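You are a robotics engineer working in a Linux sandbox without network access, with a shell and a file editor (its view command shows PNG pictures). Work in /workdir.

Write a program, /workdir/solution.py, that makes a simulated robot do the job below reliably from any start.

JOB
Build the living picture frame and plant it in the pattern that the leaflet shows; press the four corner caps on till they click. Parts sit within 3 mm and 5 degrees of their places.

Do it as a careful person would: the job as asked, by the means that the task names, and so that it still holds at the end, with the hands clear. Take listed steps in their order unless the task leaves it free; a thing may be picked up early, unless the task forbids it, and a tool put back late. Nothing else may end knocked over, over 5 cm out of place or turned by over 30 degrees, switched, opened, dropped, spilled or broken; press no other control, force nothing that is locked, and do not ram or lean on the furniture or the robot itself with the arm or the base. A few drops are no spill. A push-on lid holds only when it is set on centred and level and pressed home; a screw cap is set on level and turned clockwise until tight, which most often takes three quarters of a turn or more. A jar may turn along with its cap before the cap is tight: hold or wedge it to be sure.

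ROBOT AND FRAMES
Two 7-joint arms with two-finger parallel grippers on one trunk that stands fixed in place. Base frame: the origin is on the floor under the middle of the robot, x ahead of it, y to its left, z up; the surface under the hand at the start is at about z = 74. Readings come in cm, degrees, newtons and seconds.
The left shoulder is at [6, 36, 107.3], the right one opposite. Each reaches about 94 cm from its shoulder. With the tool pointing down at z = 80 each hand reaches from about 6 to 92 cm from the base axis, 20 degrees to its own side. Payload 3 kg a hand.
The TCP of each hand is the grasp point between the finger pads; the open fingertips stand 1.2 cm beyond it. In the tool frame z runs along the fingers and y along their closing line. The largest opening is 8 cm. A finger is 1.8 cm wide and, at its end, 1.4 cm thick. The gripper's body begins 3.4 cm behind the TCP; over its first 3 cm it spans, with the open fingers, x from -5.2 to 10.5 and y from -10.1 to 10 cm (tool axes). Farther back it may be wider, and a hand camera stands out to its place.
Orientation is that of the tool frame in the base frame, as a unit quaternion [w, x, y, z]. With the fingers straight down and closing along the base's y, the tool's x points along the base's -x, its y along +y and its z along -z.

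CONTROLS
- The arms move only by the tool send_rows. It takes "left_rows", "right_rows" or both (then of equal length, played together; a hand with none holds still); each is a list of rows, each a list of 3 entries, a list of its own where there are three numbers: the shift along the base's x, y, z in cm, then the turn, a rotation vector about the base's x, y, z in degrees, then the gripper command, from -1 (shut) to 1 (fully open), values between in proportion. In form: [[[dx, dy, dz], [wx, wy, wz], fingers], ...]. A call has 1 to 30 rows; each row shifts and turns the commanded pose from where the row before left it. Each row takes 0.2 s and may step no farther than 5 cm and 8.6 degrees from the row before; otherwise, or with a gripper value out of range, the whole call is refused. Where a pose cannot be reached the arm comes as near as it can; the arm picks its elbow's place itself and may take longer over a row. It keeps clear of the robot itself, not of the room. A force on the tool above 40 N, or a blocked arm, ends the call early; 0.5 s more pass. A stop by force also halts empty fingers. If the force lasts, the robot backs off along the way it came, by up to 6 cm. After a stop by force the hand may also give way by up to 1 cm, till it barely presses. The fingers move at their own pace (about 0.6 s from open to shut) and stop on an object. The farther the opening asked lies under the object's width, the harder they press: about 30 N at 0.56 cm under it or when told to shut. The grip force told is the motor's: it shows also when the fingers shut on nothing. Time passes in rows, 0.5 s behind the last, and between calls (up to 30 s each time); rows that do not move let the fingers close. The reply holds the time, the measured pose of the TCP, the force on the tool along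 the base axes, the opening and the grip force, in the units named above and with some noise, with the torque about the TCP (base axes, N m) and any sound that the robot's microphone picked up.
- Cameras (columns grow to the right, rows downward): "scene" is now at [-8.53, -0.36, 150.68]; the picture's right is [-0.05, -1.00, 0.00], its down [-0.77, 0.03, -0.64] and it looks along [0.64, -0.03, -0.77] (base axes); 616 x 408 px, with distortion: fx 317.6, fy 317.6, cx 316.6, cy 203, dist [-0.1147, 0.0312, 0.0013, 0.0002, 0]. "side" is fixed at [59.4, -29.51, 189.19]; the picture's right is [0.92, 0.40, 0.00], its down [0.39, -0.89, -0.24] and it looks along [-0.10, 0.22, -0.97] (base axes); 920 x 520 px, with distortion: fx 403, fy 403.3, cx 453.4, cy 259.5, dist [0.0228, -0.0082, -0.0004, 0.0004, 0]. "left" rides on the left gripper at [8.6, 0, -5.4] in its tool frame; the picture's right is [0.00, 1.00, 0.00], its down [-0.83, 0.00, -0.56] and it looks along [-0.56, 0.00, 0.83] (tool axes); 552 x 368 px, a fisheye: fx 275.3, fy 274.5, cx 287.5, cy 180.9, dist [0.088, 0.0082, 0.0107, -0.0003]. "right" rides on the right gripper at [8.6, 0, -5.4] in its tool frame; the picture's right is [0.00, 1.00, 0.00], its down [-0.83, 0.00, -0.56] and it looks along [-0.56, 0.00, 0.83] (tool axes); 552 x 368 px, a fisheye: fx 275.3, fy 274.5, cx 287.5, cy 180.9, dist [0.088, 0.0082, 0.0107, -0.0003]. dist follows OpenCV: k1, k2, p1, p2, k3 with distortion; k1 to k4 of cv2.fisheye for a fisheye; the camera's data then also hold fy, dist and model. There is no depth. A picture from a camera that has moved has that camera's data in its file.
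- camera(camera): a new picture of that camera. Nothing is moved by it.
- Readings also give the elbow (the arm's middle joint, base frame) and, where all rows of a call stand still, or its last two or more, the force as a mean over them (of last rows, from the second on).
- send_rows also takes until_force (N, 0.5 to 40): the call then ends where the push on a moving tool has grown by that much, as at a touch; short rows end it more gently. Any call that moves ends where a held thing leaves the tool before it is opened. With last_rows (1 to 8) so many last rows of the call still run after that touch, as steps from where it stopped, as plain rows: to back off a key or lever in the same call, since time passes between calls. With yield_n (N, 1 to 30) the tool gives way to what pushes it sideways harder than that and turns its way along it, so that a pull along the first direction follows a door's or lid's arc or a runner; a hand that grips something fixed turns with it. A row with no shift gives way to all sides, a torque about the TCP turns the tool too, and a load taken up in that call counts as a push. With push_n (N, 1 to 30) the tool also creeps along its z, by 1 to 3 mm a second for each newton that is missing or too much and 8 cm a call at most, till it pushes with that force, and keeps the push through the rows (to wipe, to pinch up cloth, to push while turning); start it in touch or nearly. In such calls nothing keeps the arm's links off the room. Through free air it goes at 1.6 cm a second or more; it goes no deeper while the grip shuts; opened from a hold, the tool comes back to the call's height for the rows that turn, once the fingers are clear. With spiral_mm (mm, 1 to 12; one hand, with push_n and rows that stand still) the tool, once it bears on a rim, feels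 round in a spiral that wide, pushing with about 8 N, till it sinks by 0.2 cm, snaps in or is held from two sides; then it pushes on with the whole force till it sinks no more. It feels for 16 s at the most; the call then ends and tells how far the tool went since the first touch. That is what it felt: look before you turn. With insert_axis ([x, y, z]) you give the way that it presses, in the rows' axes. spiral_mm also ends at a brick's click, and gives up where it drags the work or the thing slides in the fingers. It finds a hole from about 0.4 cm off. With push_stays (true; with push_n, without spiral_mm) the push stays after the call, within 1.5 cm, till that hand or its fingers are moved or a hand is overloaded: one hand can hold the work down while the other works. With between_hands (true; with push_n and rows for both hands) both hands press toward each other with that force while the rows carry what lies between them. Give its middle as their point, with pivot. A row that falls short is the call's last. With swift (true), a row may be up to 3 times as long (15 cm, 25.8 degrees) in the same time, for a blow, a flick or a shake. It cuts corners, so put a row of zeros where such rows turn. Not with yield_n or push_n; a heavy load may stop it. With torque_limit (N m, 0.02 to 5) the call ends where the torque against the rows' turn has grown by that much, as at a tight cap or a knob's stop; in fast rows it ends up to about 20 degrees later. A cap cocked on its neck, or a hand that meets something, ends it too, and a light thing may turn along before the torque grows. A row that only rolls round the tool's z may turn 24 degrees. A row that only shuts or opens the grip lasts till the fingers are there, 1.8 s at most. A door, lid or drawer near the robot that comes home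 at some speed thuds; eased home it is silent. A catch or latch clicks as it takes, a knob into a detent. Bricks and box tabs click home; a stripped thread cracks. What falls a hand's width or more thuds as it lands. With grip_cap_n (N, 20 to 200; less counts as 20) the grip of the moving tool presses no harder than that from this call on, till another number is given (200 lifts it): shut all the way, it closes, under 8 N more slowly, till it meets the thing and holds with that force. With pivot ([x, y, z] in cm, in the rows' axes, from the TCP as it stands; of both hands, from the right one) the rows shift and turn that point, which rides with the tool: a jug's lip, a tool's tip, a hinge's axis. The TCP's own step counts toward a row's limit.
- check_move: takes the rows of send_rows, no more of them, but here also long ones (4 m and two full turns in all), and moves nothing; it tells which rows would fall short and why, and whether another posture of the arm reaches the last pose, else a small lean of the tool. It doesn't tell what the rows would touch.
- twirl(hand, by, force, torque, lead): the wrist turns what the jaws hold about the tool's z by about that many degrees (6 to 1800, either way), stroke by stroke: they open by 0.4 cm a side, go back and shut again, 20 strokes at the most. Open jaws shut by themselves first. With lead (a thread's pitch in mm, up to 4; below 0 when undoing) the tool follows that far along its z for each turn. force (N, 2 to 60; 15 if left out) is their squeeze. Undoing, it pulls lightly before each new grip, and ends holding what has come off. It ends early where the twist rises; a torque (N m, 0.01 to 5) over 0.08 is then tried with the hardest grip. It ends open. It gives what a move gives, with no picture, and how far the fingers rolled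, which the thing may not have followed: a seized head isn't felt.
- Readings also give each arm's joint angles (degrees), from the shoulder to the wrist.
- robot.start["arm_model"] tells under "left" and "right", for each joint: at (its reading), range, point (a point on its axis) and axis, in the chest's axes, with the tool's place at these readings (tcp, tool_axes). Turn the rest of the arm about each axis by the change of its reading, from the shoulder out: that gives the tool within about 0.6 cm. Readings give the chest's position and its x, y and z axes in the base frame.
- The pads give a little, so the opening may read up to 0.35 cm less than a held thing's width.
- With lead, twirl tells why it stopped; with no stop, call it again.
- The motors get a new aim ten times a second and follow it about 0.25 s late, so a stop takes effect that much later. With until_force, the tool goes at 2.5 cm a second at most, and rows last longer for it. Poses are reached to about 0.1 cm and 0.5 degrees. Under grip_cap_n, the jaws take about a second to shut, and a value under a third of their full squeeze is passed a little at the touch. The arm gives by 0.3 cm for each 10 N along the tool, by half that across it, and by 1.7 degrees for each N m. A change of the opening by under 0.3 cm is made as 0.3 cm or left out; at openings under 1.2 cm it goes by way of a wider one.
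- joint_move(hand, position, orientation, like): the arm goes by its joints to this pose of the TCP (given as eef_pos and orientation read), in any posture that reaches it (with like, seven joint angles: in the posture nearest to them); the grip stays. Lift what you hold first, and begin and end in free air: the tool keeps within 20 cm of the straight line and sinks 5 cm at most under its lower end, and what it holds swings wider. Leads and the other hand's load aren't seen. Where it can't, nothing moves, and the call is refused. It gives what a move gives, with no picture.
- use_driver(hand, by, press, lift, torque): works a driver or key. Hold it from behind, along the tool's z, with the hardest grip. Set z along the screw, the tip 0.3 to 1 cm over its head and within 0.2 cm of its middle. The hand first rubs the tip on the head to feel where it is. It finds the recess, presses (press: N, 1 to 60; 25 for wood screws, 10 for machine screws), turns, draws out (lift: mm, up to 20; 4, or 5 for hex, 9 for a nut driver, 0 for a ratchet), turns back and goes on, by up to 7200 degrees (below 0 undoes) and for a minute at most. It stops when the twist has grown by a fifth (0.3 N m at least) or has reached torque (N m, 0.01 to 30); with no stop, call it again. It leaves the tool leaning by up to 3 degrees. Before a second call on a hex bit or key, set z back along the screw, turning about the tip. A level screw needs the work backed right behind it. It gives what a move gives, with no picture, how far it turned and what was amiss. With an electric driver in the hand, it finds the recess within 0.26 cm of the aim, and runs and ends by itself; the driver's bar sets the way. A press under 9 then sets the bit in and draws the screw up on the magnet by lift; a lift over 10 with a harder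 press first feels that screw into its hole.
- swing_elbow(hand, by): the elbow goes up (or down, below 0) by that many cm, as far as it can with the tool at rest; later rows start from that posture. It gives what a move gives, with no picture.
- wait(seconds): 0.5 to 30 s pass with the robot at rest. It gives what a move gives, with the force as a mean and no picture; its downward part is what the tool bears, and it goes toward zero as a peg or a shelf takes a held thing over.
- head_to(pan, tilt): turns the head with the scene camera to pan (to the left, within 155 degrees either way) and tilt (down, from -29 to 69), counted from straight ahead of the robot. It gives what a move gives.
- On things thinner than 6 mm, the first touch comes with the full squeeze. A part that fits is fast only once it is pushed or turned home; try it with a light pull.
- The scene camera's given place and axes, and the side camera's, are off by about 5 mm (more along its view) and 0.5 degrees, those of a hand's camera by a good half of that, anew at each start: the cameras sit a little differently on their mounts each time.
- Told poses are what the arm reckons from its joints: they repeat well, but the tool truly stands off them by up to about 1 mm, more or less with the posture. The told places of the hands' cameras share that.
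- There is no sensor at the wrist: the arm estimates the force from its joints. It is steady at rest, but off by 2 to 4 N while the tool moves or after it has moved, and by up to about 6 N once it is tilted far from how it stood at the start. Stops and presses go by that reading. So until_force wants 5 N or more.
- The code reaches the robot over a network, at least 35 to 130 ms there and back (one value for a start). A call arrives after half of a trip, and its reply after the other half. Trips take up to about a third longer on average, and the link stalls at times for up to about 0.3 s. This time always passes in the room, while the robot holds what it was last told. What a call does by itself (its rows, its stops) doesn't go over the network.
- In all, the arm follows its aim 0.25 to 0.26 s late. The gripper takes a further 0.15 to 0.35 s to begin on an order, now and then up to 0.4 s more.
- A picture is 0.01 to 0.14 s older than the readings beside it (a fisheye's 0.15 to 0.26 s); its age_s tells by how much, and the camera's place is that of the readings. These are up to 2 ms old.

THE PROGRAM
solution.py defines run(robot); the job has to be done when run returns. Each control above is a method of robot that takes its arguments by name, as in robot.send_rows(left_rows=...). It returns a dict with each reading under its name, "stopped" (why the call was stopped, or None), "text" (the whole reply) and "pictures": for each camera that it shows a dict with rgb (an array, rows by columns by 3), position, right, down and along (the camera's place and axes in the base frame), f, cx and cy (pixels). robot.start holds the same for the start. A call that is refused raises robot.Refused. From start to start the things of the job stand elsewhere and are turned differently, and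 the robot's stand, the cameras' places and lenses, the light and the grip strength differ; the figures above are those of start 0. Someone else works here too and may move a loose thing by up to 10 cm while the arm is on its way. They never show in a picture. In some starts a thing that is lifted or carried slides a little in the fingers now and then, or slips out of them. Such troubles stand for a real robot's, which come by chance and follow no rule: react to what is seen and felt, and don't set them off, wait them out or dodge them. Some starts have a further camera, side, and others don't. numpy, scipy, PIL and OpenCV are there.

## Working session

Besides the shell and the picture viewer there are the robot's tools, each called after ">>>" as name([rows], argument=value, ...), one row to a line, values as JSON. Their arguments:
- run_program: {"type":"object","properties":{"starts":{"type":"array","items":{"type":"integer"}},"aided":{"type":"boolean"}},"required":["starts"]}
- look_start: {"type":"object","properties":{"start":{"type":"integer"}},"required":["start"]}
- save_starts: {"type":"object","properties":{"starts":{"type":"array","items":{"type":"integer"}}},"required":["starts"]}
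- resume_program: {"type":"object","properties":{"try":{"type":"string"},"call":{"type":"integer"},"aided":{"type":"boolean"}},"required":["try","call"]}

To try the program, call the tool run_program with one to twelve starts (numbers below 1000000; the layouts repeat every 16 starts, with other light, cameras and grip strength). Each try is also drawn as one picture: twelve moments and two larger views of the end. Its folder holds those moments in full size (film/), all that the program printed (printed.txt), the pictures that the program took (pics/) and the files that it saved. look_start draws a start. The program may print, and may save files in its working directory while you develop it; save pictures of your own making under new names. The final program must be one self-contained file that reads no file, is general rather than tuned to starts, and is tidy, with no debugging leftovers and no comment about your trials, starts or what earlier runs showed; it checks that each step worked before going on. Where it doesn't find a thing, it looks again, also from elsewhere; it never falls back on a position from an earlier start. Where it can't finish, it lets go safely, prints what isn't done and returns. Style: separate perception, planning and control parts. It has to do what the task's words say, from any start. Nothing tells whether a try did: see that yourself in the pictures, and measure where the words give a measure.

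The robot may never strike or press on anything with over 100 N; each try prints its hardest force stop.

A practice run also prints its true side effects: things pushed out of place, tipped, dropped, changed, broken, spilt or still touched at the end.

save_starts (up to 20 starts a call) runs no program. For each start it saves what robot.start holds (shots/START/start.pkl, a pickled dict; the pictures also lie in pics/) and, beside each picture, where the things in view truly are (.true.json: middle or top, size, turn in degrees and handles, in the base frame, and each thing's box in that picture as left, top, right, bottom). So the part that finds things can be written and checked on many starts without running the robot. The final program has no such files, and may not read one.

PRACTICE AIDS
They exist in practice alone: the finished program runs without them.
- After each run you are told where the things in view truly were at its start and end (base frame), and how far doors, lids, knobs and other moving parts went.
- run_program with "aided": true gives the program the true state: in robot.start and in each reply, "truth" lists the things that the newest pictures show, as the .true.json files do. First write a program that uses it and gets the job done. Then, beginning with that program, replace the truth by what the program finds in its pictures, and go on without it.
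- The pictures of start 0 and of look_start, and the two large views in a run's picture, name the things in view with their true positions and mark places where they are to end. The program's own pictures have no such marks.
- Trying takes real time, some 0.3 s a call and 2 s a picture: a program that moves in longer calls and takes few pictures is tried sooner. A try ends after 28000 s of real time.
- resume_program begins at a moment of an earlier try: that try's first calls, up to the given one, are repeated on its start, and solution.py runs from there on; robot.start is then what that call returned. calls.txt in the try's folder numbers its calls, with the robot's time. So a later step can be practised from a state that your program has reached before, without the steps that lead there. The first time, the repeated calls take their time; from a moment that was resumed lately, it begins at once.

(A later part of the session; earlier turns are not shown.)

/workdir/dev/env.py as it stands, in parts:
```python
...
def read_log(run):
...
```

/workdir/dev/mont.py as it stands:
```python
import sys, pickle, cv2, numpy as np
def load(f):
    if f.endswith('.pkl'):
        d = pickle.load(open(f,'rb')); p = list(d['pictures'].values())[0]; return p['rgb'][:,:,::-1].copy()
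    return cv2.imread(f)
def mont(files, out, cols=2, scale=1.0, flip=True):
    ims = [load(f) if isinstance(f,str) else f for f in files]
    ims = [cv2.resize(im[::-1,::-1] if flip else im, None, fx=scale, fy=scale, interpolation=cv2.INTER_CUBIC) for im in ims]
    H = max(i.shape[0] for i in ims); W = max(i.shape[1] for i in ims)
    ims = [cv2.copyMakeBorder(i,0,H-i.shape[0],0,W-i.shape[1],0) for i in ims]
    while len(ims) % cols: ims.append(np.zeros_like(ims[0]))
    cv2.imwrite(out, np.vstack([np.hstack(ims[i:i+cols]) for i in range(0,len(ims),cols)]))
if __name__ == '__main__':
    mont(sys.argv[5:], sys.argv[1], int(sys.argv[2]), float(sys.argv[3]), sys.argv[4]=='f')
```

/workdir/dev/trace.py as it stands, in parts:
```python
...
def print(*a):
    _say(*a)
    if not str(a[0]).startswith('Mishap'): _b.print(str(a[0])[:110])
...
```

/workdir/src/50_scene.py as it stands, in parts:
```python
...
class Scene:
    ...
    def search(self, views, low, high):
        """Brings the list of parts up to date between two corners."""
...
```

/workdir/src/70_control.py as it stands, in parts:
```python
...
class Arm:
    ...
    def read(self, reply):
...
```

```bash
cd /workdir; cat src/80_job.py; cat dev/trace.py; ls runs | tail -20
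```

```text
# ======================================================================
# The job
# ======================================================================

TRIES_PER_SLOT = 10
# Where each hand looks on its own side of the board: x, y outwards, the yaw outwards and the pitch.
SURVEY = ((-13, 25, 0, 20), (-12, 43, 40, 15), (3, 43, -30, 15), (21, 42, 0, 5), (20, 30, -25, 0), (4, 26, 45, 10))


class Unfinished(Exception):
    """The job cannot be taken any further."""


def find_board(robot):
    """The board's rough pose, from the head's camera; the head turns while it is not in sight."""
    picture = robot.start["pictures"]["scene"]
    for pan, tilt in ((0, 45), (15, 55), (-15, 55), (0, 35), (None, None)):
        if (board := spot_board(View(picture, Eye()))) is not None:
            return board
        if pan is not None:
            robot.head_to(pan=pan, tilt=tilt)
            picture = robot.camera(camera="scene")["pictures"]["scene"]
    raise Unfinished("the base board is not to be seen")


class Job:
    def __init__(self, robot):
        self.arms = [Arm(robot, "left"), Arm(robot, "right")]
        self.bench = Bench(find_board(robot))
        self.scene = Scene(self.bench)
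        self.hands = Hands(self.arms, self.scene)
        self.doubts = []        # places that need a new look

    # ---------------------------------------------------------------- getting to know the place

    def measure_board(self, arm):
        """Finds the board exactly with this hand, by sight and by touch; gives its pose and the pictures."""
        views = []
        for start in (0, 25, -25):
            views += self.hands.look_around(arm, self.bench.board[:3, 3], 25, start)
            if views and (board := calibrate_on_board(self.bench.board, views)) is not None:
                self.bench.site = self.bench.board = board
                if (level := self.hands.touch_board(arm, board)) is not None:
                    board = calibrate_on_board(raised(board, level - board[2, 3]), views, level_known=True)
                    if board is not None:
                        self.bench.site = self.bench.board = board
                        return board, views
        raise Unfinished(f"the {arm.name} hand cannot make out the base board")

    def read_leaflet(self, arm):
        for x, y, z, span, yaw in ((17, -14, 4, 22, 0), (18, -12, 5, 27, 10), (22, 0, 11, 34, 0), (18, 12, 5, 26, 0)):
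            for view in self.hands.look_at(arm, carry(self.bench.site, np.array([x, y, z])), span, yaw, -10):
                if pattern := read_pattern(self.bench.leaflet, view):
                    return pattern
        raise Unfinished("the leaflet's pattern cannot be read")

    def survey_side(self, arm, turned=0):
        side = arm.reach.side
        return [view for x, y, yaw, pitch in SURVEY for view in self.hands.look_at(
            arm, carry(self.bench.site, np.array([x, side * y, 0])), 29, side * (yaw + turned), pitch)]

    def search_side(self, arm, views):
        corners = carry(self.bench.site, np.array([(-25, arm.reach.side * y, 0) for y in (-15, 59)]))[:, :2]
        self.scene.search(views, corners.min(0), corners.max(0) + (58, 0))

    def prepare(self):
        left, right = self.arms
        boards, views = {}, {}
        for arm in self.arms:
            boards[arm], views[arm] = self.measure_board(arm)
            views[arm] += self.survey_side(arm)
        left.bias = (boards[left] - boards[right])[:3, 3]
        self.scene.adopt(self.read_leaflet(right))
        self.bench.mat = measure_mat(self.bench.site, views[left] + views[right])
        for arm in (right, left):
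            self.search_side(arm, views[arm])
        self.search_everywhere(30)
        for part in self.scene.parts:
            if part.kind in (LONG_DIVIDER, SHORT_DIVIDER) and part.tilt < 10:
                self.bench.add_stand(part)

    def search_near(self, place, turned=0):
        """Looks again at the parts round a place, and for missing ones there."""
        target = np.r_[place[:2], self.bench.level]
        arm = self.hands.nearest(target)
        views = self.hands.look_around(arm, target, 26, turned)
        if len(views) > 1:
            if distance(shift(target), self.bench.board) < 16:
                board = self.scene.board_among(views, self.hands.board_for(arm))
                self.scene.move_board(self.bench.board if board is None else shift(-arm.bias) @ board)
            self.scene.search(views, target[:2] - 19, target[:2] + 19)

    def search_everywhere(self, turned):
        """Looks over the whole bench as long as a part is missing."""
        for arm in self.arms if self.scene.missing(PLUG) else self.arms[::-1]:
            if any(map(self.scene.missing, KINDS)):
                views = self.survey_side(arm, turned) + self.hands.look_around(arm, self.bench.board[:3, 3], 28, turned)
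                self.search_side(arm, views)

    # ---------------------------------------------------------------- building

    def transfer(self, plan, wary):
        hands, first, last = self.hands, plan.legs[0], plan.legs[-1]
        first_tool, goal_on_board = first.tool_at(plan.part), inverse(self.bench.board) @ last.goal
        hands.make_ready(first.arm)
        try:
            hands.pick(first, plan.part, wary)
        except Mishap:
            first.arm.reach.setbacks.append(first_tool)
            raise
        if len(plan.legs) > 1:
            hands.hand_over(*plan.legs, plan.part)
        if plan.slot:
            hands.put_in(last.arm, plan.slot, goal_on_board)
        else:
            hands.set_down(last.arm, last.goal)
            self.doubt(plan.part.place, plan.part)

    def press(self, plan):
        plan.slot.presses += 1
        if self.hands.press(plan) and plan.slot.part:
            plan.slot.clicked = True
        else:
            plan.slot.part = None
            self.doubt(plan.part.place, plan.part)

    def doubt(self, place, part=None):
        """Notes a place for a new look, and that a part's pose is no longer known."""
        self.scene.forget(part)
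        if place is not None and all(np.linalg.norm((place - other)[:2]) > 5 for other in self.doubts):
            self.doubts.append(place)

    def free_hand(self, arm):
        """Takes a hand up out of the way, and lays down what it still holds."""
        if not arm.load and arm.opening < min(arm.width + 0.3, 8.0):
            arm.set_opening(min(arm.width + 0.9, 8.0))
        low = self.bench.level + CARRY_LEVEL - arm.body.moved(arm.pose).corners()[..., 2].min()
        if low > 1:
            self.hands.back_off(arm, low)
        if part := arm.load:
            self.hands.park(self.hands.other(arm))
            self.hands.set_down(arm, plan_lay_down(self.scene, arm))
            self.doubt(part.place, part)

    def take_stock(self, turned):
        """Frees the hands and clears up what is in doubt."""
        for arm in sorted(self.arms, key=lambda arm: bool(arm.load)):
            self.free_hand(arm)
        if self.doubts:
            while self.doubts:
                self.search_near(self.doubts.pop(), turned)
            self.search_everywhere(turned)

    def advance(self):
        """Gets one more slot done, getting over mishaps on the way."""
        slots, wary = self.scene.open_slots, True
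        for attempt in range(TRIES_PER_SLOT):
            turned = (0, 20, -20, 35)[attempt // 2 % 4]
            try:
                if attempt:
                    self.take_stock(turned)
                if not any(slot.done for slot in slots):
                    plan = plan_next(self.scene, self.arms)
                    if isinstance(plan, Transfer):
                        self.transfer(plan, wary)
                    elif plan:
                        self.press(plan)
                    else:
                        self.doubt_parts_for(slots)
            except Mishap as mishap:
                print(f"Mishap: {mishap}.")
                self.doubt(mishap.place, mishap.lost)
                wary = wary and not isinstance(mishap, Stranger)
            else:
                if any(slot.done for slot in slots):
                    return
        raise Unfinished(f"no way was found to put in the {slots[0]}")

    def doubt_parts_for(self, slots):
        """With no plan for these slots, their parts may lie otherwise than thought."""
        self.doubt(self.bench.board[:3, 3])
        for part in self.scene.loose:
            if any(slot.takes(part) for slot in slots):
                self.doubt(part.place, part)

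    def build(self):
        while self.scene.open_slots:
            self.advance()

    def withdraw(self):
        for arm, step in itertools.product(self.arms * 2, (self.free_hand, self.hands.park)):
            try:
                step(arm)
            except Mishap as mishap:
                print(f"Mishap: {mishap}.")


def run(robot):
    job = None
    try:
        job = Job(robot)
        job.prepare()
        job.build()
        print("The frame is built and planted.")
    except (Unfinished, Mishap, robot.Refused) as reason:
        undone = [str(slot) for slot in job.scene.slots if not slot.done] if job else []
        print(f"Stopped, because {reason}. Not in place: {'; '.join(undone) or 'any of the parts'}.")
    if job:
        job.withdraw()
# ---- development tracer (never part of the final file)
import pickle as _pickle, time as _time, resource as _resource, traceback as _traceback
np.set_printoptions(precision=2, suppress=True, linewidth=200)
class _Logged:
    def __init__(s, robot):
        s.r, s.start, s.Refused, s.n, s.pics, s.t, s.truth = robot, robot.start, robot.Refused, 0, 0, 0.0, None
        s.f = open('log.pkl', 'wb') if 'REPLAY' not in globals() else None
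        s.dump(('start', {}, robot.start))
    def dump(s, e):
        r = {k: v for k, v in e[2].items() if k != 'text'}; r['text'] = '\n'.join(l for l in e[2].get('text', '').splitlines() if 'heard' in l or e[0] == 'check_move')
        if 'pictures' in r: r['pictures'] = {c: {k: v for k, v in p.items() if k != 'rgb'} for c, p in r['pictures'].items()}
        if s.f: _pickle.dump((e[0], e[1], r), s.f); s.f.flush()
    def __getattr__(s, name):
        def call(**kw):
            r = getattr(s.r, name)(**kw); s.n += 1; s.pics += name == 'camera'; s.t = r.get('time', s.t)
            if name == 'camera': s.truth = r.get('truth')
            s.dump((name, kw, r))
            if 'spiral_mm' in kw: _say('  spiral', r.get('stopped'), [l for l in r['text'].splitlines() if not l.startswith(('left_', 'right_', 'chest', 'head', 'time'))])
            heard = [l for l in r.get('text', '').splitlines() if 'heard' in l]
            if heard or (r.get('stopped') and 'as much as was asked' not in r['stopped']): _say('!!', heard, r.get('stopped'))
            return r
        return call
_R = None; _J = None
import builtins as _b, sys as _sys
_out = open('trace.txt', 'w') if 'REPLAY' not in globals() else _sys.stdout
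def _say(*a): _b.print('[%d p%d %.0fs]' % (_R.n, _R.pics, _R.t), *a, file=_out, flush=True)
def print(*a):
    _say(*a)
    if not str(a[0]).startswith('Mishap'): _b.print(str(a[0])[:110])
def _six(p): return np.r_[p[:3, 3], rotation_vector(p)]
class _P(_pickle.Pickler):
    def persistent_id(s, o):
        if isinstance(o, type) and o in (Scene, Bench, Part, Slot, Boxes): return ('class', o.__name__)
        if isinstance(o, Kind): return ('kind', o.name)
        if isinstance(o, View): return ('view', o.pic, o.args, o.eye.correction.tolist(), o.eye.mat_colour.tolist())
_snaps = open('snaps.pkl', 'wb')
def _keep(name, *a):
    import io; b = io.BytesIO(); _P(b).dump(a); _pickle.dump((name, _R.n, _R.pics, b.getvalue()), _snaps); _snaps.flush()
def _wrap(owner, name, before=None, after=None):
    get, put = (owner.get, owner.__setitem__) if isinstance(owner, dict) else (lambda n: getattr(owner, n), lambda n, v: setattr(owner, n, v))
    f = get(name)
    def g(*a, **k):
        t = _time.process_time(); b = before(*a, **k) if before else None
        r = f(*a, **k)
        if after: after(r, b, _time.process_time() - t, *a, **k)
        return r
    put(name, g)
def _leg(l, part):
    a, b, r = l.tool_at(part), l.goal @ l.grasp, l.arm.reach
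    return f'{l.arm.name[0]} c{l.cost:.1f} o{l.opening:.1f} k{l.skew:.0f} g{l.grasp[:3,3].round(1).tolist()} yaw {r.yaw_and_roll(a)[0]:.0f}>{r.yaw_and_roll(b)[0]:.0f} tilt {angle_between(a[:3,2],-Z):.0f}>{angle_between(b[:3,2],-Z):.0f}'
def _part(p): return f'{p.plant} {p.kind.name} {p.place.round(1).tolist()} t{p.tilt:.0f}'.strip()
_G = globals()
_wrap(_G, 'calibrate_on_board', after=lambda r, b, t, g, v, **k: _say('cal', None if r is None else _six(r), _six(v[0].eye.correction), len(v)))
_wrap(_G, 'measure_mat', after=lambda r, *a: _say('mat', r))
_wrap(_G, 'read_pattern', after=lambda r, *a: _say('pattern', r))
def _plan(r): return [None] if r is None else [_part(r.part), '->', r.slot, *([_leg(l, r.part) for l in r.legs] if isinstance(r, Transfer) else ['PRESS'])]
_wrap(_G, 'plan_next', after=lambda r, b, t, *a: _say('PLAN %.1fs' % t, *_plan(r)))
_wrap(_G, 'plan_next', lambda s, arms: _keep('plan', s))
def _tag(v, b, t, a): v.pic, v.args = _R.pics, (a.pose[:3, 3].tolist(), a.width)
_wrap(Arm, 'look', after=_tag)
for _n in ('search', 'track', 'track_held', 'board_in', 'board_among', 'examine', 'stranger_near'): _wrap(Scene, _n, lambda *a, _n=_n: _keep(_n, *a))
_wrap(Scene, 'board_among', after=lambda r, b, t, s, v, bd: _say('  among %.1fs' % t, None if r is None else _six(inverse(bd) @ r)[[0, 1, 5]]))
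_wrap(Scene, 'search', lambda s, *a: list(s.parts), lambda r, b, t, s, *a: _say('search %.1fs' % t, 'dropped', [_part(p) for p in b if p not in s.parts], 'new', [_part(p) for p in s.parts if p not in b], 'missing', [k.name for k in KINDS if s.missing(k)], 'MB', _resource.getrusage(0).ru_maxrss // 1024))
_wrap(Scene, 'track', lambda s, p, *a: p.pose, lambda r, b, t, s, p, v, *a: _say('  track', r, _six(inverse(b) @ p.pose), 'sup %.2f' % agreement(p.kind, p.pose, [v], s.blockers(p))))
_wrap(Scene, 'track_held', lambda s, p, *a: p.pose, lambda r, b, t, s, p, v: _say('  held', _six(inverse(v.tool) @ p.pose @ inverse(b) @ v.tool), 'sup %.2f' % agreement(p.kind, p.pose, [v], s.blockers(p).grown(-.05))))
_wrap(Scene, 'board_in', after=lambda r, b, t, s, v, bd, u=Boxes(): _say('  board', None if r is None else _six(inverse(bd) @ r)[[0, 1, 5]], '%.2f' % agreement(s.assembly, bd if r is None else r, v, u + boxes_of(p for p in s.parts if p in s.loose or not p.kind.is_slat).grown(.25)), _six(inverse(s.bench.site) @ s.bench.board)[[0, 1, 5]]))
_wrap(Scene, 'examine', after=lambda r, b, t, s, slot, p, v, bd: _say('  examine', r, len(v), (p.pose - bd @ slot.pose)[:3, 3], np.array(slot.misfit(bd, p.pose))))
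_wrap(Arm, 'take_hold', after=lambda r, b, t, a, p, w: _say('  hold %.2f' % a.width))
_wrap(Hands, 'line_up', after=lambda r, b, t, h, a, *x: _say('  lined', (a.load.pose - r)[:2, 3], rotation_vector(a.load.pose @ inverse(r))))
_wrap(Hands, 'lower_into', after=lambda r, b, t, h, a, g, *x, **k: _say('  rise %.2f' % a.rise_over(g), (a.load.pose - g)[:2, 3], 'F', a.force))
_wrap(Arm, 'unwind', after=lambda r, b, t, a, g: _say('  unwind', a.name, a.winding))
_wrap(Arm, 'raise_elbow', lambda a: a.winding, lambda r, b, t, a: _say('  elbow', a.name, b, a.winding))
_wrap(Hands, 'touch_board', after=lambda r, *a: _say('touch', r))
_run = run
def run(robot):
    global _R
    _R = _Logged(robot)
    try:
        _run(_R)
        if 'truth' in robot.start: _R.camera(camera='scene')
    except Exception as e:
        _say(_traceback.format_exc()); _b.print('CRASH', repr(e)[:150])
    finally: _say('END cpu %.0f' % _time.process_time(), 'MB', _resource.getrusage(0).ru_maxrss // 1024)
_wrap(_G, 'hole_contrast', after=lambda r, *a: _say('  hole %.2f' % r))
015_start15
015_start3
015_start9
016_start14
017_start14
018_start0
019_start0
020_start37
020_start38
020_start41
020_start45
020_start46
020_start47
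021_start46
022_start35
022_start39
022_start41
022_start42
022_start44
022_start46
```

```bash
cd /workdir; python3 dev/anom.py 022 | cut -c1-260 | head -150
```

```text
022_start35 | 190/p36 unwind; 362/p54 held [0.5, 0.3, 3.7] 0.92; 369/p56 held [0.5, -0.2, -2.9] 0.80; 377/p57 held [-1.0, -0.0, -0.3] 0.86; 378/p57 spiral; 394/p60 held [0.5, 0.1, 2.4] 0.95; 635/p92 held [-0.2, 0.1, 4.2] 0.79
022_start39 | 105/p25 board [0.23, -0.0, 0.03]; 342/p52 held [0.3, -0.1, -1.8] 0.88; 577/p83 M: plug slipped out of fingers.
022_start41 | 159/p33 examine False; 232/p42 held [-0.3, -0.0, 4.6] 0.84; 232/p42 board [0.38, 0.08, 0.01]; 238/p42 spiral; 244/p43 track [0.4, -0.2, -0.0]; 252/p43 M: cap slipped out of fingers.; 399/p63 spiral; 414/p66 held [0.5, 0.5, 0.1] 0.81; 415/p66 spir
022_start42 | 336/p52 spiral; 344/p54 board [-0.37, 0.1, 0.36]; 585/p86 examine False
022_start44 | 251/p42 M: cap slipped out of fingers.; 385/p60 held [-0.0, 0.9, -20.8] 0.80; 385/p60 board None 0.07; 385/p60 M: board is not where it was.; 423/p69 track False 0.44; 423/p69 M: plug is no longer where it was.; 509/p94 M: there is no free way fo
022_start46 | 119/p27 held [0.1, 1.0, -0.2] 0.92; 189/p36 unwind; 368/p57 spiral; 374/p58 board [-0.21, -0.05, -0.99]; 380/p58 spiral; 391/p59 spiral; 397/p60 board [-0.38, 0.04, -0.88]; 403/p60 spiral; 418/p61 board [0.07, 0.44, -0.25]; 418/p61 examine False;
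```

```bash
cd /workdir; python3 dev/anom.py 022 | grep start46 | fold -w 220; cat dev/tr.sh; dev/tr.sh 022_start46 340 620 200
```

```text
022_start46 | 119/p27 held [0.1, 1.0, -0.2] 0.92; 189/p36 unwind; 368/p57 spiral; 374/p58 board [-0.21, -0.05, -0.99]; 380/p58 spiral; 391/p59 spiral; 397/p60 board [-0.38, 0.04, -0.88]; 403/p60 spiral; 418/p61 board [0.
07, 0.44, -0.25]; 418/p61 examine False; 422/p62 examine False; 425/p63 examine False; 425/p63 M: cap at x -6.4, y -12.2 does not sit in its plac; 438/p67 examine False; 441/p68 M: cap lies otherwise than planned for.; 4
47/p69 M: cap lies otherwise than planned for.; 455/p70 M: cap lies otherwise than planned for.; 470/p71 M: cap slipped out of fingers.; 484/p75 examine False; 514/p80 examine False; 534/p82 spiral; 563/p85 spiral; 583/p
88 M: short divider slipped out of fingers.; 598/p92 examine False; 619/p95 spiral; 649/p100 spiral; 748/p114 held [-0.2, -0.0, -4.8] 0.87; 768/p116 M: plug slipped out of fingers.; 845/p127 M: plug slipped out of finger
s.
#!/bin/bash
# usage: tr.sh run from_call to_call [width]
awk -v a=$2 -v b=$3 '{n=substr($1,2)+0; if(n>=a&&n<=b) print}' /workdir/runs/$1/trace.txt | sed -e 's/of the board//; s/the commanded pose.*//; s/  */ /g; s/-0\. /0 /g; s/0\. /0 /g; s/ p\([0-9]*\) [0-9]*s\]/ p\1]/' | cut -c1-${4:-150}
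[349 p55] hole 1.30
[349 p55] search 1.0s dropped [] new ['cap [52.8, -14.5, 75.7] t0'] missing [] MB 370
[349 p55] PLAN 1.6s cap [52.8, -14.5, 75.7] t0 -> cap at x -6.4, y -12.2 r c1.4 o4.0 k0 g[-0.1, 0.3, 0.8] yaw 39>30 tilt 0>0
[352 p56] hole 1.78
[352 p56] track True [ 0.1 -0.23 0 0 0.01 -0.32] sup 0.83
[357 p56] hold 1.72
[362 p57] held [ 0 0 0 0.04 0.03 0.04] sup 0.61
[362 p57] board [0.06 0.02 0.02] 0.90 [ 0.1 -0.04 -0.01]
[366 p57] lined [ 0.03 -0.03] [ 0.05 -0.05 -0.18]
[368 p57] spiral None ["right joints allow a turn about the tool's z of: [160.0, -240.0]", 'the right tool went since the first touch: [-0.08, 0.35, -0.1]']
[368 p57] rise 0.81 [-0.05 0.35] F [-1.3 -2.6 8.6]
[374 p58] held [-0.01 0 0 -0.02 -0.26 0 ] sup 0.60
[374 p58] board [-0.21 -0.05 -0.99] 0.92 [ 0.16 -0.01 0.01]
[378 p58] lined [0.02 0.05] [-0.01 0.24 -0.01]
[380 p58] spiral stopped in row 4 (right hand): it sank and bears again, or is held from two sides; 
[380 p58] !! [] stopped in row 4 (right hand): it sank and bears again, or is held from two sides; 
[380 p58] rise 0.70 [-0.47 0.87] F [-1.5 3.6 0.5]
[385 p59] held [-0.01 0 0 -0.06 -0.27 0.01] sup 0.64
[385 p59] board [-0.13 -0.02 -0.2 ] 0.78 [-0.05 -0.06 -0.98]
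[389 p59] lined [-0.01 -0.01] [ 0.29 -0.18 0.24]
[391 p59] spiral None ["right joints allow a turn about the tool's z of: [160.0, -240.0]", 'the right tool went since the first touch: [-0.16, -0.17, -0.14]']
[391 p59] rise 0.65 [-0.1 -0.17] F [ 3.4 -4.8 8.7]
[397 p60] held [-0.01 0 0 0.01 -0.29 0.01] sup 0.67
[397 p60] board [-0.38 0.04 -0.88] 0.83 [-0.18 -0.08 -1.18]
[401 p60] lined [-0.01 0.02] [-0.08 -0.01 -0.12]
[403 p60] spiral stopped in row 4 (right hand): it sank and bears again, or is held from two sides; 
[403 p60] !! [] stopped in row 4 (right hand): it sank and bears again, or is held from two sides; 
[403 p60] rise 0.35 [-0.41 -0.29] F [-1.4 -0.7 0.6]
[418 p61] board [ 0.07 0.44 -0.25] 0.93 [-0.56 -0.03 -2.07]
[418 p61] examine False 1 [-0.07 -0.1 -0.01] [0.12 0.01]
[422 p62] examine False 2 [-0.15 -0.07 0 ] [0.17 0.01]
[425 p63] examine False 3 [-0.17 -0.08 0 ] [0.18 0.02]
[425 p63] Mishap: the cap at x -6.4, y -12.2 does not sit in its place.
[438 p67] board [0 0 0.] 0.93 [-0.48 0.41 -2.32]
[438 p67] among 4.8s [ 0.04 0.05 -0.13]
[438 p67] examine False 4 [-0.08 0.02 0 ] [0.08 0.02]
[438 p67] hole 0.43
[438 p67] search 0.9s dropped [] new ['cap [56.9, -16.0, 76.1] t144'] missing [] MB 370
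[438 p67] PLAN 4.1s cap [56.9, -16.0, 76.1] t144 -> None r c3.9 o4.0 k0 g[0.0, 0.9, -0.7] yaw -41>45 tilt 16>10
[441 p68] hole 0.67
[441 p68] track True [ 0.05 0.06 0.08 179.49 -0.17 -0.45] sup 0.80
[441 p68] Mishap: the cap lies otherwise than planned for.
[444 p68] PLAN 1.5s cap [57.0, -16.0, 76.1] t37 -> cap at x -6.4, y -12.2 r c6.7 o3.1 k0 g[-0.2, -0.8, 0.8] yaw -54>-3 tilt 16>30
[447 p69] hole 1.00
[447 p69] track True [-0.02 0.07 0.11 -0.29 9.54 5.05] sup 0.94
[447 p69] Mishap: the cap lies otherwise than planned for.
[450 p69] PLAN 1.6s cap [56.9, -16.0, 76.1] t36 -> cap at x -6.4, y -12.2 r c5.9 o4.0 k0 g[-0.4, -0.7, 0.8] yaw 112>72 tilt 14>30
[451 p69] elbow right 22.4 0.9
[455 p70] track True [-0.03 -0.03 -0.06 -1.45 -8.49 -4.74] sup 0.99
[455 p70] Mishap: the cap lies otherwise than planned for.
[458 p70] PLAN 1.5s cap [57.0, -16.0, 76.1] t38 -> cap at x -6.4, y -12.2 r c7.8 o4.0 k0 g[-0.2, -0.8, 0.8] yaw 125>72 tilt 16>30
[459 p70] elbow right 22.9 22.8
[460 p70] elbow right 22.8 22.8
[463 p71] track True [-0.02 0.01 -0.03 -0.28 -0.13 0 ] sup 0.98
[468 p71] hold 1.68
[470 p71] !! [] stopped in row 5 (right hand): the held thing left the tool; 
[470 p71] Mishap: the cap slipped out of the fingers.
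[472 p71] elbow right 27.0 13.0
[484 p75] examine False 4 [-0.05 -0.01 -0.01] [0.05 0.03]
[484 p75] search 1.2s dropped [] new ['cap [57.7, -17.3, 75.8] t90'] missing [] MB 370
[484 p75] PLAN 3.8s cap [57.7, -17.3, 75.8] t90 -> None r c9.2 o4.0 k0 g[0.9, 0.0, 0.2] yaw 21>-90 tilt 10>50
[487 p76] track True [0.01 0.01 0.06 0.55 0.01 0 ] sup 0.92
[492 p76] hold 1.66
[514 p80] examine False 4 [-0.12 -0.08 -0.01] [0.14 0.01]
[514 p80] hole 1.13
[514 p80] search 1.1s dropped [] new ['cap [58.9, -17.0, 75.7] t0'] missing [] MB 370
[514 p80] PLAN 1.7s cap [58.9, -17.0, 75.7] t0 -> cap at x -6.4, y -12.2 r c1.4 o4.0 k0 g[-0.2, -0.1, 0.8] yaw 32>27 tilt 0>0
[518 p81] hole 2.13
[518 p81] track True [ 0.01 0.01 0 0 0 -0.44] sup 0.95
[523 p81] hold 1.72
[528 p82] held [-0.01 0 -0.01 -0.05 -0.35 -0.03] sup 0.89
[528 p82] board [0 0.01 0.06] 0.91 [-0.43 0.46 -2.45]
[532 p82] lined [ 0.03 -0.01] [ 0.04 -0.28 0.07]
[534 p82] spiral stopped in row 4 (right hand): it sank and bears again, or is held from two sides; 
[534 p82] !! ['heard: snap'] stopped in row 4 (right hand): it sank and bears again, or is held from two sides; 
[534 p82] rise -0.02 [-0.09 -0.03] F [-3.3 -0.5 0.6]
[537 p82] PLAN 1.0s long divider [51.6, 0.5, 76.9] t0 -> long divider at x 0.0, y 0.0 l c0.6 o3.0 k0 g[-3.5, 0.0, 0.9] yaw -90>-92 tilt 0>0
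[539 p82] elbow left 32.3 32.1
[540 p82] elbow left 32.1 32.1
[544 p83] track True [0 -0.03 0.01 0.01 -0.05 -0.03] sup 0.94
[549 p83] hold 0.76
[554 p84] held [-0.04 0.02 -0.01 0.01 -0.03 0.16] sup 0.80
[554 p84] board [-0.02 -0.08 -0.03] 0.91 [-0.43 0.46 -2.38]
[558 p84] lined [0.01 0.07] [0.12 0.1 0.09]
[562 p85] held [ 0 0.01 0 0.04 0.04 0.04] sup 0.82
[563 p85] spiral stopped in row 4 (left hand): it sank and bears again, or is held from two sides; 
[563 p85] !! [] stopped in row 4 (left hand): it sank and bears again, or is held from two sides; 
[563 p85] rise -0.02 [-0.34 0.11] F [ 0.7 -2.6 0.7]
[566 p86] held [-0.01 0 -0.01 0.03 0.23 0.25] sup 0.82
[571 p87] board [-0.16 0.06 -0.08] 0.83 [-0.46 0.38 -2.41]
[571 p87] examine True 1 [-0.14 0.08 0 ] [0.16 0.21]
[571 p87] PLAN 1.4s short divider [54.5, -35.5, 76.7] t0 -> short divider at x 0.0, y 0.0 r c0.5 o3.0 k0 g[2.1, 0.0, 0.9] yaw -0>-3 tilt 0>0
[575 p88] track True [-0.02 -0.02 0 0 -0.02 -0.03] sup 0.96
[580 p88] hold 0.76
[583 p88] !! [] stopped in row 7 (right hand): the held thing left the tool; 
[583 p88] Mishap: the short divider slipped out of the fingers.
[598 p92] examine False 2 [-0.04 -0.04 0 ] [0.05 0.24]
[598 p92] search 1.4s dropped [] new ['short divider [58.4, -24.6, 76.6] t0'] missing [] MB 370
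[598 p92] PLAN 1.5s short divider [58.4, -24.6, 76.6] t0 -> short divider at x 0.0, y 0.0 r c0.3 o3.0 k0 g[-2.1, 0.0, 0.9] yaw 1>-3 tilt 0>0
[601 p93] track True [-0.01 -0.02 0.01 0.02 0.02 -0.04] sup 0.96
[606 p93] hold 0.76
[611 p94] held [-0.01 0 0 0 -0.05 0.17] sup 0.91
[611 p94] board [-0.06 0.06 -0.14] 0.81 [-0.62 0.45 -2.5 ]
[615 p94] lined [0.03 0.02] [-0.33 0.07 0.24]
[618 p95] held [0 0 -0.01 0.01 -0.14 0.01] sup 0.88
[619 p95] spiral stopped in row 4 (right hand): it sank and bears again, or is held from two sides; 
[619 p95] !! [] stopped in row 4 (right hand): it sank and bears again, or is held from two sides; 
[619 p95] rise 0.03 [-0.37 -0.35] F [1.5 3.2 0.6]
```

```bash
cd /workdir; dev/tr.sh 022_start46 290 350 200; cd dev; python3 sv.py 022_start46:track:56 022_start46:track_held:57 022_start46:track_held:58 022_start46:track_held:82; cat sv.py
```

```text
[290 p46] track True [-0.05 0 0.08 0 -0.17 0 ] sup 0.97
[295 p46] hold 1.70
[317 p50] search 1.0s dropped [] new ['cap [58.9, -16.4, 75.8] t90'] missing [] MB 370
[317 p50] PLAN 13.0s cap [58.9, -16.4, 75.8] t90 -> None r c1.2 o4.0 k0 g[0.0, 0.9, -0.3] yaw 30>45 tilt 0>0
[321 p51] track True [0 0.01 0.04 0.01 0.12 0 ] sup 0.98
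[326 p51] hold 1.70
[349 p55] hole 1.30
[349 p55] search 1.0s dropped [] new ['cap [52.8, -14.5, 75.7] t0'] missing [] MB 370
[349 p55] PLAN 1.6s cap [52.8, -14.5, 75.7] t0 -> cap at x -6.4, y -12.2 r c1.4 o4.0 k0 g[-0.1, 0.3, 0.8] yaw 39>30 tilt 0>0
"""sv.py run:kind:pic ... -> /tmp/a.png, the snapshot's prior pose drawn"""
from env import *
def get(run,kind,pic):
    return [ld for n,c,p,ld in snaps(run,kind) if p==pic][-1]()
if __name__=='__main__':
  ims=[]
  for a in sys.argv[1:]:
    run,kind,pic=a.split(':'); run=run if '_' in run else '020_start'+run; A=get(run,kind,int(pic)); sc=A[0]
    if kind=='board_in':
        views,board=A[1:3]; un=A[3] if len(A)>3 else Boxes(); bl=boxes_of(p for p in sc.parts if p in sc.loose or not p.kind.is_slat).grown(.25)+un
        im=draw(views[0],[(sc.assembly,board)],2,bl)
    elif kind in('track','track_held'): im=draw(A[2],[(A[1].kind,A[1].pose)],2,sc.blockers(A[1]) if kind=='track' else Boxes())
    elif kind=='examine': im=draw(A[3][-1],[(A[1].kind,A[4]@A[1].pose)],2,sc.blockers(A[2]).grown(-.05))
    else: im=draw(A[2],[(p.kind,p.pose) for p in sc.parts],2)
    im=cv2.resize(im,None,fx=.7,fy=.7,interpolation=cv2.INTER_AREA); cv2.putText(im,a,(5,20),0,.6,(255,255,255),2); ims.append(im)
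  ims+=[ims[0]*0]*(len(ims)%2)
  cv2.imwrite('/tmp/a.png',np.vstack([np.hstack(ims[i:i+2]) for i in range(0,len(ims),2)]))
```

View /tmp/a.png

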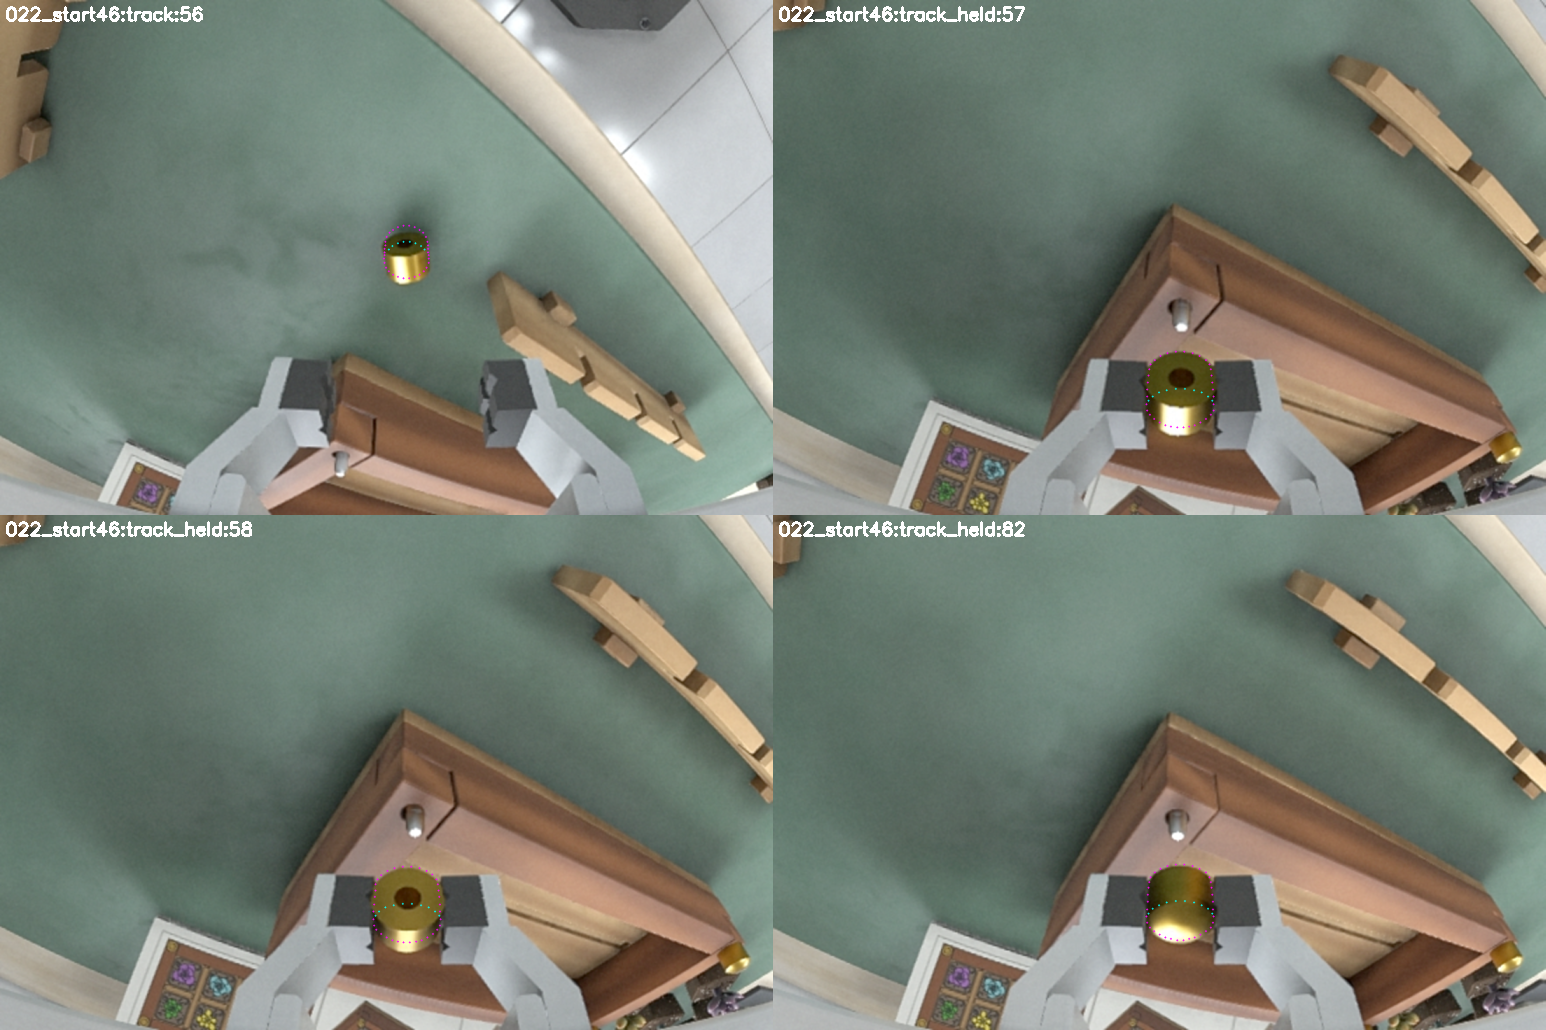

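```bash
cd /workdir; cat dev/env.py dev/plugerr.py; python3 - <<'E'
import sys; sys.path.insert(0,'dev')
from env import *
L=read_log('022_start41')
for n,(name,kw,r) in enumerate(L):
    if name=='camera' and n>385 and r.get('truth'):
        print(n, [t for t in r['truth'] if 'divider' in str(t)][:2]); break
E
```

```text
import os
os.environ['OMP_NUM_THREADS']='1'; os.environ['OPENBLAS_NUM_THREADS']='1'
import sys, glob, pickle, json, time
sys.path.insert(0,'/workdir/dev')
for _f in sorted(glob.glob('/workdir/src/*.py')): exec(compile(open(_f).read(), _f, 'exec'), globals())
from mont import mont
np.set_printoptions(precision=2, suppress=True, linewidth=190)
def load_view(f, eyes):
    d = pickle.load(open(f,'rb')); h,p = list(d['pictures'].items())[0]
    if h=='scene': return View(p, eyes.setdefault(h,Eye()))
    return View(p, eyes.setdefault(h,Eye()), d['last'][h+'_eef_pos'], d['last'][h+'_grip_width'])
def truth(s): return json.load(open(f'/workdir/shots/{s%16}/pics/000_scene.true.json'))['things']
def true_board(s):
    c=[t for t in truth(s) if t['name']=='long divider'][0]['centre']; return shift(c[0]+15.5,c[1],76.1)
def draw(view, items, scale=2, blockers=None, gamma=0.75):
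    im = cv2.resize((255*(view.rgb[:,:,::-1]/255.)**gamma).astype(np.uint8),None,fx=scale,fy=scale,interpolation=cv2.INTER_CUBIC)
    for kind,pose in items:
        t = Trace(kind,pose,view,blockers or Boxes())
        for p,o in zip(t.pixels,t.outline): cv2.circle(im,tuple(np.round((p+.5)*scale-.5).astype(int).tolist()),1,(255,0,255) if o else (255,255,0),-1)
    return im
def six(p): return np.r_[p[:3,3], rotation_vector(p)]
STARTS=[17,18,19,20,21,25,27,30,31]
def kind_of(name):
    return LONG_SIDE if name=='long frame side' else SHORT_SIDE if name=='short frame side' else LONG_DIVIDER if name=='long divider' else SHORT_DIVIDER if name=='short divider' else PLUG if 'plug' in name else None
def true_parts(s):
    out=[]
    for t in truth(s):
        k=kind_of(t['name'])
        if k is None: continue
        p=shift(t['centre'])@turn(Z,t['yaw'])
        if k is PLUG: p=p@shift(0,0,1.5-t['size'][2]/2)
        out.append((k,p,t['name'],t['tilt']))
    return out
def calibrated(s):
    cal=pickle.load(open('/workdir/dev/cal.pkl','rb')); eyes={'left':Eye(),'right':Eye()}
    eyes['left'].correction=cal[s,'L'][1]; eyes['right'].correction=cal[s,'R'][1]
    eyes['left'].mat_colour=cal[s,'L'][2]; eyes['right'].mat_colour=cal[s,'R'][2]
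    return eyes, cal[s,'R'][0]
PAL=dict(mat=(0,90,0),table=(230,230,230),grey=(130,130,130),red=(0,0,255),pale=(0,170,255),soil=(0,0,0),brass=(255,255,0),gold=(0,255,255),green=(100,255,100),blue=(255,80,0),purple=(255,0,200))
def classmap(v): return np.uint8(np.clip(sum(v.material(m)[...,None]*PAL[m] for m in MATERIALS),0,255))
def DEBUG(*a): pass
def perr(kind,a,b):
    d=inverse(a)@b; ang=min(np.linalg.norm(rotation_vector(d@t)) for t in kind.twins); return np.r_[b[:3,3]-a[:3,3],ang]
def png_view(f, eye, opening):
    d=json.load(open(f[:-3]+'json')); d['rgb']=cv2.imread(f)[:,:,::-1]; v=View(d,eye)
    return View(d,eye,(v.told@inverse(CAMERA_MOUNT))[:3,3],opening)
def crop(view, items, point, half=45, scale=5, blockers=None):
    im=draw(view,items,scale,blockers); c=(view.project(np.asarray(point))*scale).astype(int); h=half*scale
    im=cv2.copyMakeBorder(im,h,h,h,h,0); c=np.clip(c,0,np.array(im.shape[1::-1])-2*h); return im[c[1]:c[1]+2*h,c[0]:c[0]+2*h]
def read_log(run):
    run=run if '/' in run else glob.glob(f'/workdir/runs/{run}*')[-1]
    out=[]; f=open(run+'/log.pkl','rb')
    while True:
        try: out.append(pickle.load(f))
        except EOFError: break
    fs=sorted(glob.glob(run+'/pics/*.png'),key=lambda f:int(os.path.basename(f).split('_')[0])); fs=[f for f in fs if not os.path.basename(f).startswith('000_')]
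    for n,(name,kw,r) in enumerate(out):
        for c,p in (r.get('pictures') or {}).items():
            p['file']=run+f'/pics/000_{c}.png' if n==0 else fs.pop(0) if fs else None
    return out

import io
def snaps(run, name=None):
    """yields (name, call, pic, loader); loader() gives the call's arguments"""
    run='/workdir/runs/'+run; f=open(run+'/snaps.pkl','rb')
    fs=sorted(glob.glob(run+'/pics/*.png'),key=lambda f:int(os.path.basename(f).split('_')[0])); fs=[x for x in fs if not os.path.basename(x).startswith('000_')]
    class U(pickle.Unpickler):
        def persistent_load(s,p):
            if p[0]=='class': return globals()[p[1]]
            if p[0]=='kind': return {k.name:k for k in KINDS+(BOARD,)}[p[1]]
            e=Eye(); e.correction=np.array(p[3]); e.mat_colour=np.array(p[4]); x=fs[p[1]-1]
            d=json.load(open(x[:-3]+'json')); d['rgb']=cv2.imread(x)[:,:,::-1]; v=View(d,e,*p[2]); v.pic=p[1]; v.file=x; return v
    while True:
        try: n,c,p,b=pickle.load(f)
        except EOFError: return
        if name is None or n==name: yield n,c,p,(lambda b=b: U(io.BytesIO(b)).load())
import sys,re; sys.path.insert(0,'/workdir/dev')
import pickle, glob, numpy as np
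np.set_printoptions(precision=2, suppress=True, linewidth=200)
def log(run):
    f=open(run+'/log.pkl','rb'); L=[]
    while True:
        try: L.append(pickle.load(f))
        except EOFError: return L
E=[]
for run in sorted(sum((glob.glob(f'/workdir/runs/{a}*') for a in sys.argv[1:] if a!='v'),[])):
    L=log(run); T=L[-1][2].get('truth')
    if not T: continue
    T=T['things'] if isinstance(T,dict) else T
    by=lambda n:[t for t in T if n in t['name']]
    sides=by('frame side'); c=np.mean([t['centre'] for t in sides],0)
    tr=open(run+'/trace.txt').read(); 
    if 'built and planted' not in tr: continue
    yaw=float((re.findall(r'\]   board .*\[(.*?)\]\n',tr) or ['0'])[-1].split()[-1])
    R=np.array([[np.cos(np.radians(yaw)),np.sin(np.radians(yaw))],[-np.sin(np.radians(yaw)),np.cos(np.radians(yaw))]])
    for blk in tr.split('PLAN')[1:]:
        m=re.match(r'.*plug \[.*?t(\d+) -> \w+ plug at x (\S+), y (\S+) of the board (.*)',blk)
        if not m or 'examine True' not in blk: continue
        s=np.array([float(m[2]),float(m[3])]); t=min(by('plug'),key=lambda t:np.linalg.norm(R@(np.array(t['centre'])-c)[:2]-s))
        e=R@(np.array(t['centre'])-c)[:2]-s; E.append(e)
        g=lambda k:re.sub(' +',' ',re.findall(k+r' (.*)',blk)[-1])
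        if 'v' in sys.argv: print(run[14:],s,e,'t'+m[1],m[4][0],m[4].split('yaw')[1],'| held',g('held')[:38],'| ex',g('examine')[7:26])
E=np.array(E); print(len(E),'mean',E.mean(0),'sd',E.std(0),'largest',np.sort(np.linalg.norm(E,axis=1))[-6:])
390 [{'name': 'long divider', 'centre': [72.2, 0.7, 77.6], 'size': [22.3, 0.8, 3.8], 'yaw': -91.0, 'tilt': 0, 'foot_top_z': [75.7, 79.5]}, {'name': 'short divider', 'centre': [59.8, -31.0, 76.6], 'size': [10.6, 0.8, 3.4], 'yaw': 0.0, 'tilt': 0, 'foot_top_z': [74.9, 78.3]}]
```

```bash
cd /workdir; for r in runs/01[3-9]_* runs/02*; do [ -f $r/trace.txt ] && python3 - $r <<'E'
import sys,re
tr=open(sys.argv[1]+'/trace.txt').read()
out=[]
for blk in tr.split('PLAN')[1:]:
    if not re.match(r'.*divider \[.*-> (long|short) divider',blk): continue
    k='L' if '-> long' in blk.split('\n')[0] else 'S'
    g=re.search(r'g\[(.*?),',blk); 
    s=k+'(g%s)'%(g[1] if g else '')
    for l in blk.split('\n'):
        if m:=re.search(r'rise (\S+)',l): s+=' r'+m[1]
        if 'spiral' in l: s+=' SP'
        if m:=re.search(r'lined \[(.*?)\]',l): s+=' ['+re.sub(' +',' ',m[1]).strip()+']'
    out.append(s)
if out: print(sys.argv[1][5:],' | '.join(out))
E
done; dev/tr.sh 022_start41 385 440 220
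```

```text
013_start2 L(g3.5) | L(g3.5) [0.07 0.05] SP r-0.04 [0.02 -0.04] r0.06 | S(g2.1) [0. -0.06] r0.05 | S(g-2.1) [0.09 0.05] r-0.04 | S(g2.1) [-0.02 -0.03] r0.02
015_start0 L(g3.5) [-0.07 -0.04] r0.03 | S(g2.1) [0.05 0.03] r0.04 | S(g2.1) [0. -0.04] r0.07 | S(g-2.1) [-0.01 0.01] r0.05
015_start15 L(g3.5) [0.08 0.03] r0.06 | S(g-2.1) [0. 0.02] r0.04 | S(g-2.1) [0.04 0.] r0.07 | S(g-2.1) [0.04 0.04] r0.32 [-0.01 0.01] r-0.24
015_start3 L(g-3.5) [-0.01 -0.01] r-0.05 | S(g-2.1) [-0.01 0.05] r0.01 | S(g2.1) [-0.05 0.01] r0.03 | S(g2.1) [0.02 0.01] r0.05
020_start37 L(g3.5) [0.01 0.02] r0.01 | S(g-2.1) [0.05 -0.01] r0.03 | S(g2.1) [0. 0.] r0.05 | S(g-2.1) [0.02 0.02] r0.05
020_start38 L(g-3.5) [0.02 -0.01] r0.09 | S(g-2.1) [-0.03 0.02] r0.04 | S(g2.3) [-0.02 0.02] r0.06 | S(g-2.1) [-0.02 -0.03] r0.03
020_start41 L(g-3.5) [-0.01 -0.02] r0.02 | S(g2.1) [-0.01 0.06] r0.16 | S(g-2.3) [-0.08 -0.05] r0.02 | S(g-2.1) [-0.01 -0.02] SP r0.03
020_start45 L(g-3.5) [0.02 -0.] r-0.00 | S(g-2.1) [0.07 -0.06] r0.07 | S(g2.1) [0.01 -0.04] r0.05 | S(g-2.1) [0. -0.02] r0.08
020_start47 L(g3.5) [0.03 -0.01] r0.03 | S(g-2.1) [-0.01 0.04] r0.03 | S(g2.1) [0.02 0.] r0.04 | S(g2.1) [-0.02 -0.03] r0.04
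022_start35 L(g-3.5) [0.03 0.01] r-0.02 | S(g2.1) [-0.02 -0.01] r-0.00 [-0.08 0.04] SP r3.73 [-0. -0.01] r-0.09 | S(g2.1) [0.02 0.04] r0.03 | S(g2.1) [-0.01 0.01] r0.05
022_start39 L(g-3.5) [-0.03 0.09] r0.01 | S(g-2.1) [-0. -0.] r0.05 | S(g2.1) [-0. 0.01] r0.06 | S(g2.1) [-0.03 -0.01] r0.05
022_start41 L(g3.5) [-0.09 0.] r0.02 | S(g2.1) [-0.01 -0.09] SP r1.44 [-0.04 -0.01] SP r0.32 [-0.06 0.03] r0.29 [-0.85 -0.28] r0.93 | S(g-3.7) | S(g-2.3) | S(g-2.1) | S(g-3.0)
022_start42 L(g3.5) [0.02 -0.02] r0.01 | S(g2.1) [0.01 0.02] SP r-0.01 | S(g-2.1) [-0.01 0.04] r0.02 | S(g-2.1) [0.03 0.01] r0.00
022_start44 L(g3.5) [-0.03 0.02] r0.03 | S(g2.1) [-0.01 0.02] r0.04 | S(g-2.1) | S(g4.1) | S(g-2.3) [0.01 -0.01] r0.02 | S(g-2.3) [-0.05 0.06] r0.06
022_start46 L(g-3.5) [0.01 0.07] SP r-0.02 | S(g2.1) | S(g-2.1) [0.03 0.02] SP r0.03 | S(g2.1) [-0.01 -0.01] SP r0.02 | S(g-2.1) [-0.02 -0.] r0.06
[385 p61] hold 0.76
[390 p62] held [-0.05 0.03 0 0.05 -0.07 0.2 ] sup 0.69
[390 p62] board [ 0.01 0.04 -0.02] 0.86 [ 0.23 0.05 -0.37]
[394 p62] lined [-0.01 -0.09] [-0.02 -0.05 -0.12]
[398 p63] held [0.01 0.02 0 0.03 0.05 0.24] sup 0.81
[399 p63] spiral stopped in row 4 (right hand): it sank and bears again, or is held from two sides; 
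[399 p63] !! [] stopped in row 4 (right hand): it sank and bears again, or is held from two sides; 
[399 p63] rise 1.44 [-0.06 -0.04] F [0.9 0.5 3.9]
[402 p64] board [-0.01 0.02 -0.01] 0.86 [ 0.24 0.09 -0.39]
[406 p65] held [-0.06 0.01 0 0.03 -0.09 -0.04] sup 0.69
[406 p65] board [ 0.01 0.01 0 ] 0.87 [ 0.24 0.11 -0.4 ]
[410 p65] lined [-0.04 -0.01] [ 0.07 -0.18 -0.09]
[414 p66] held [ 0.53 0.01 0.49 -0.01 0.06 0.03] sup 0.81
[415 p66] spiral None ["right joints allow a turn about the tool's z of: [100.0, -260.0]", 'the right tool went since the first touch: [0.03, -0.38, -0.28]']
[415 p66] rise 0.32 [-0.54 -0.29] F [3.1 0.2 7.1]
[419 p67] board [0 0 0.] 0.72 [ 0.24 0.12 -0.4 ]
[423 p68] held [-0.06 0 -0.01 0.01 -0.16 0.04] sup 0.52
[423 p68] board [ 0 0 -0.01] 0.78 [ 0.24 0.11 -0.4 ]
[427 p68] lined [-0.06 0.03] [ 0.04 -0.28 0.14]
[430 p69] held [ 0.71 0 0.49 -0.02 -10.31 0.1 ] sup 0.88
[430 p69] rise 0.29 [-0.47 0.12] F [0.1 1.5 2.6]
[433 p70] board [0 0.01 0.03] 0.66 [ 0.25 0.12 -0.41]
[438 p71] held [ 1.23 0 0.64 -0.01 -12.03 0.07] sup 0.68
[438 p71] board [ 0.02 -0.01 0 ] 0.80 [ 0.24 0.13 -0.38]
```

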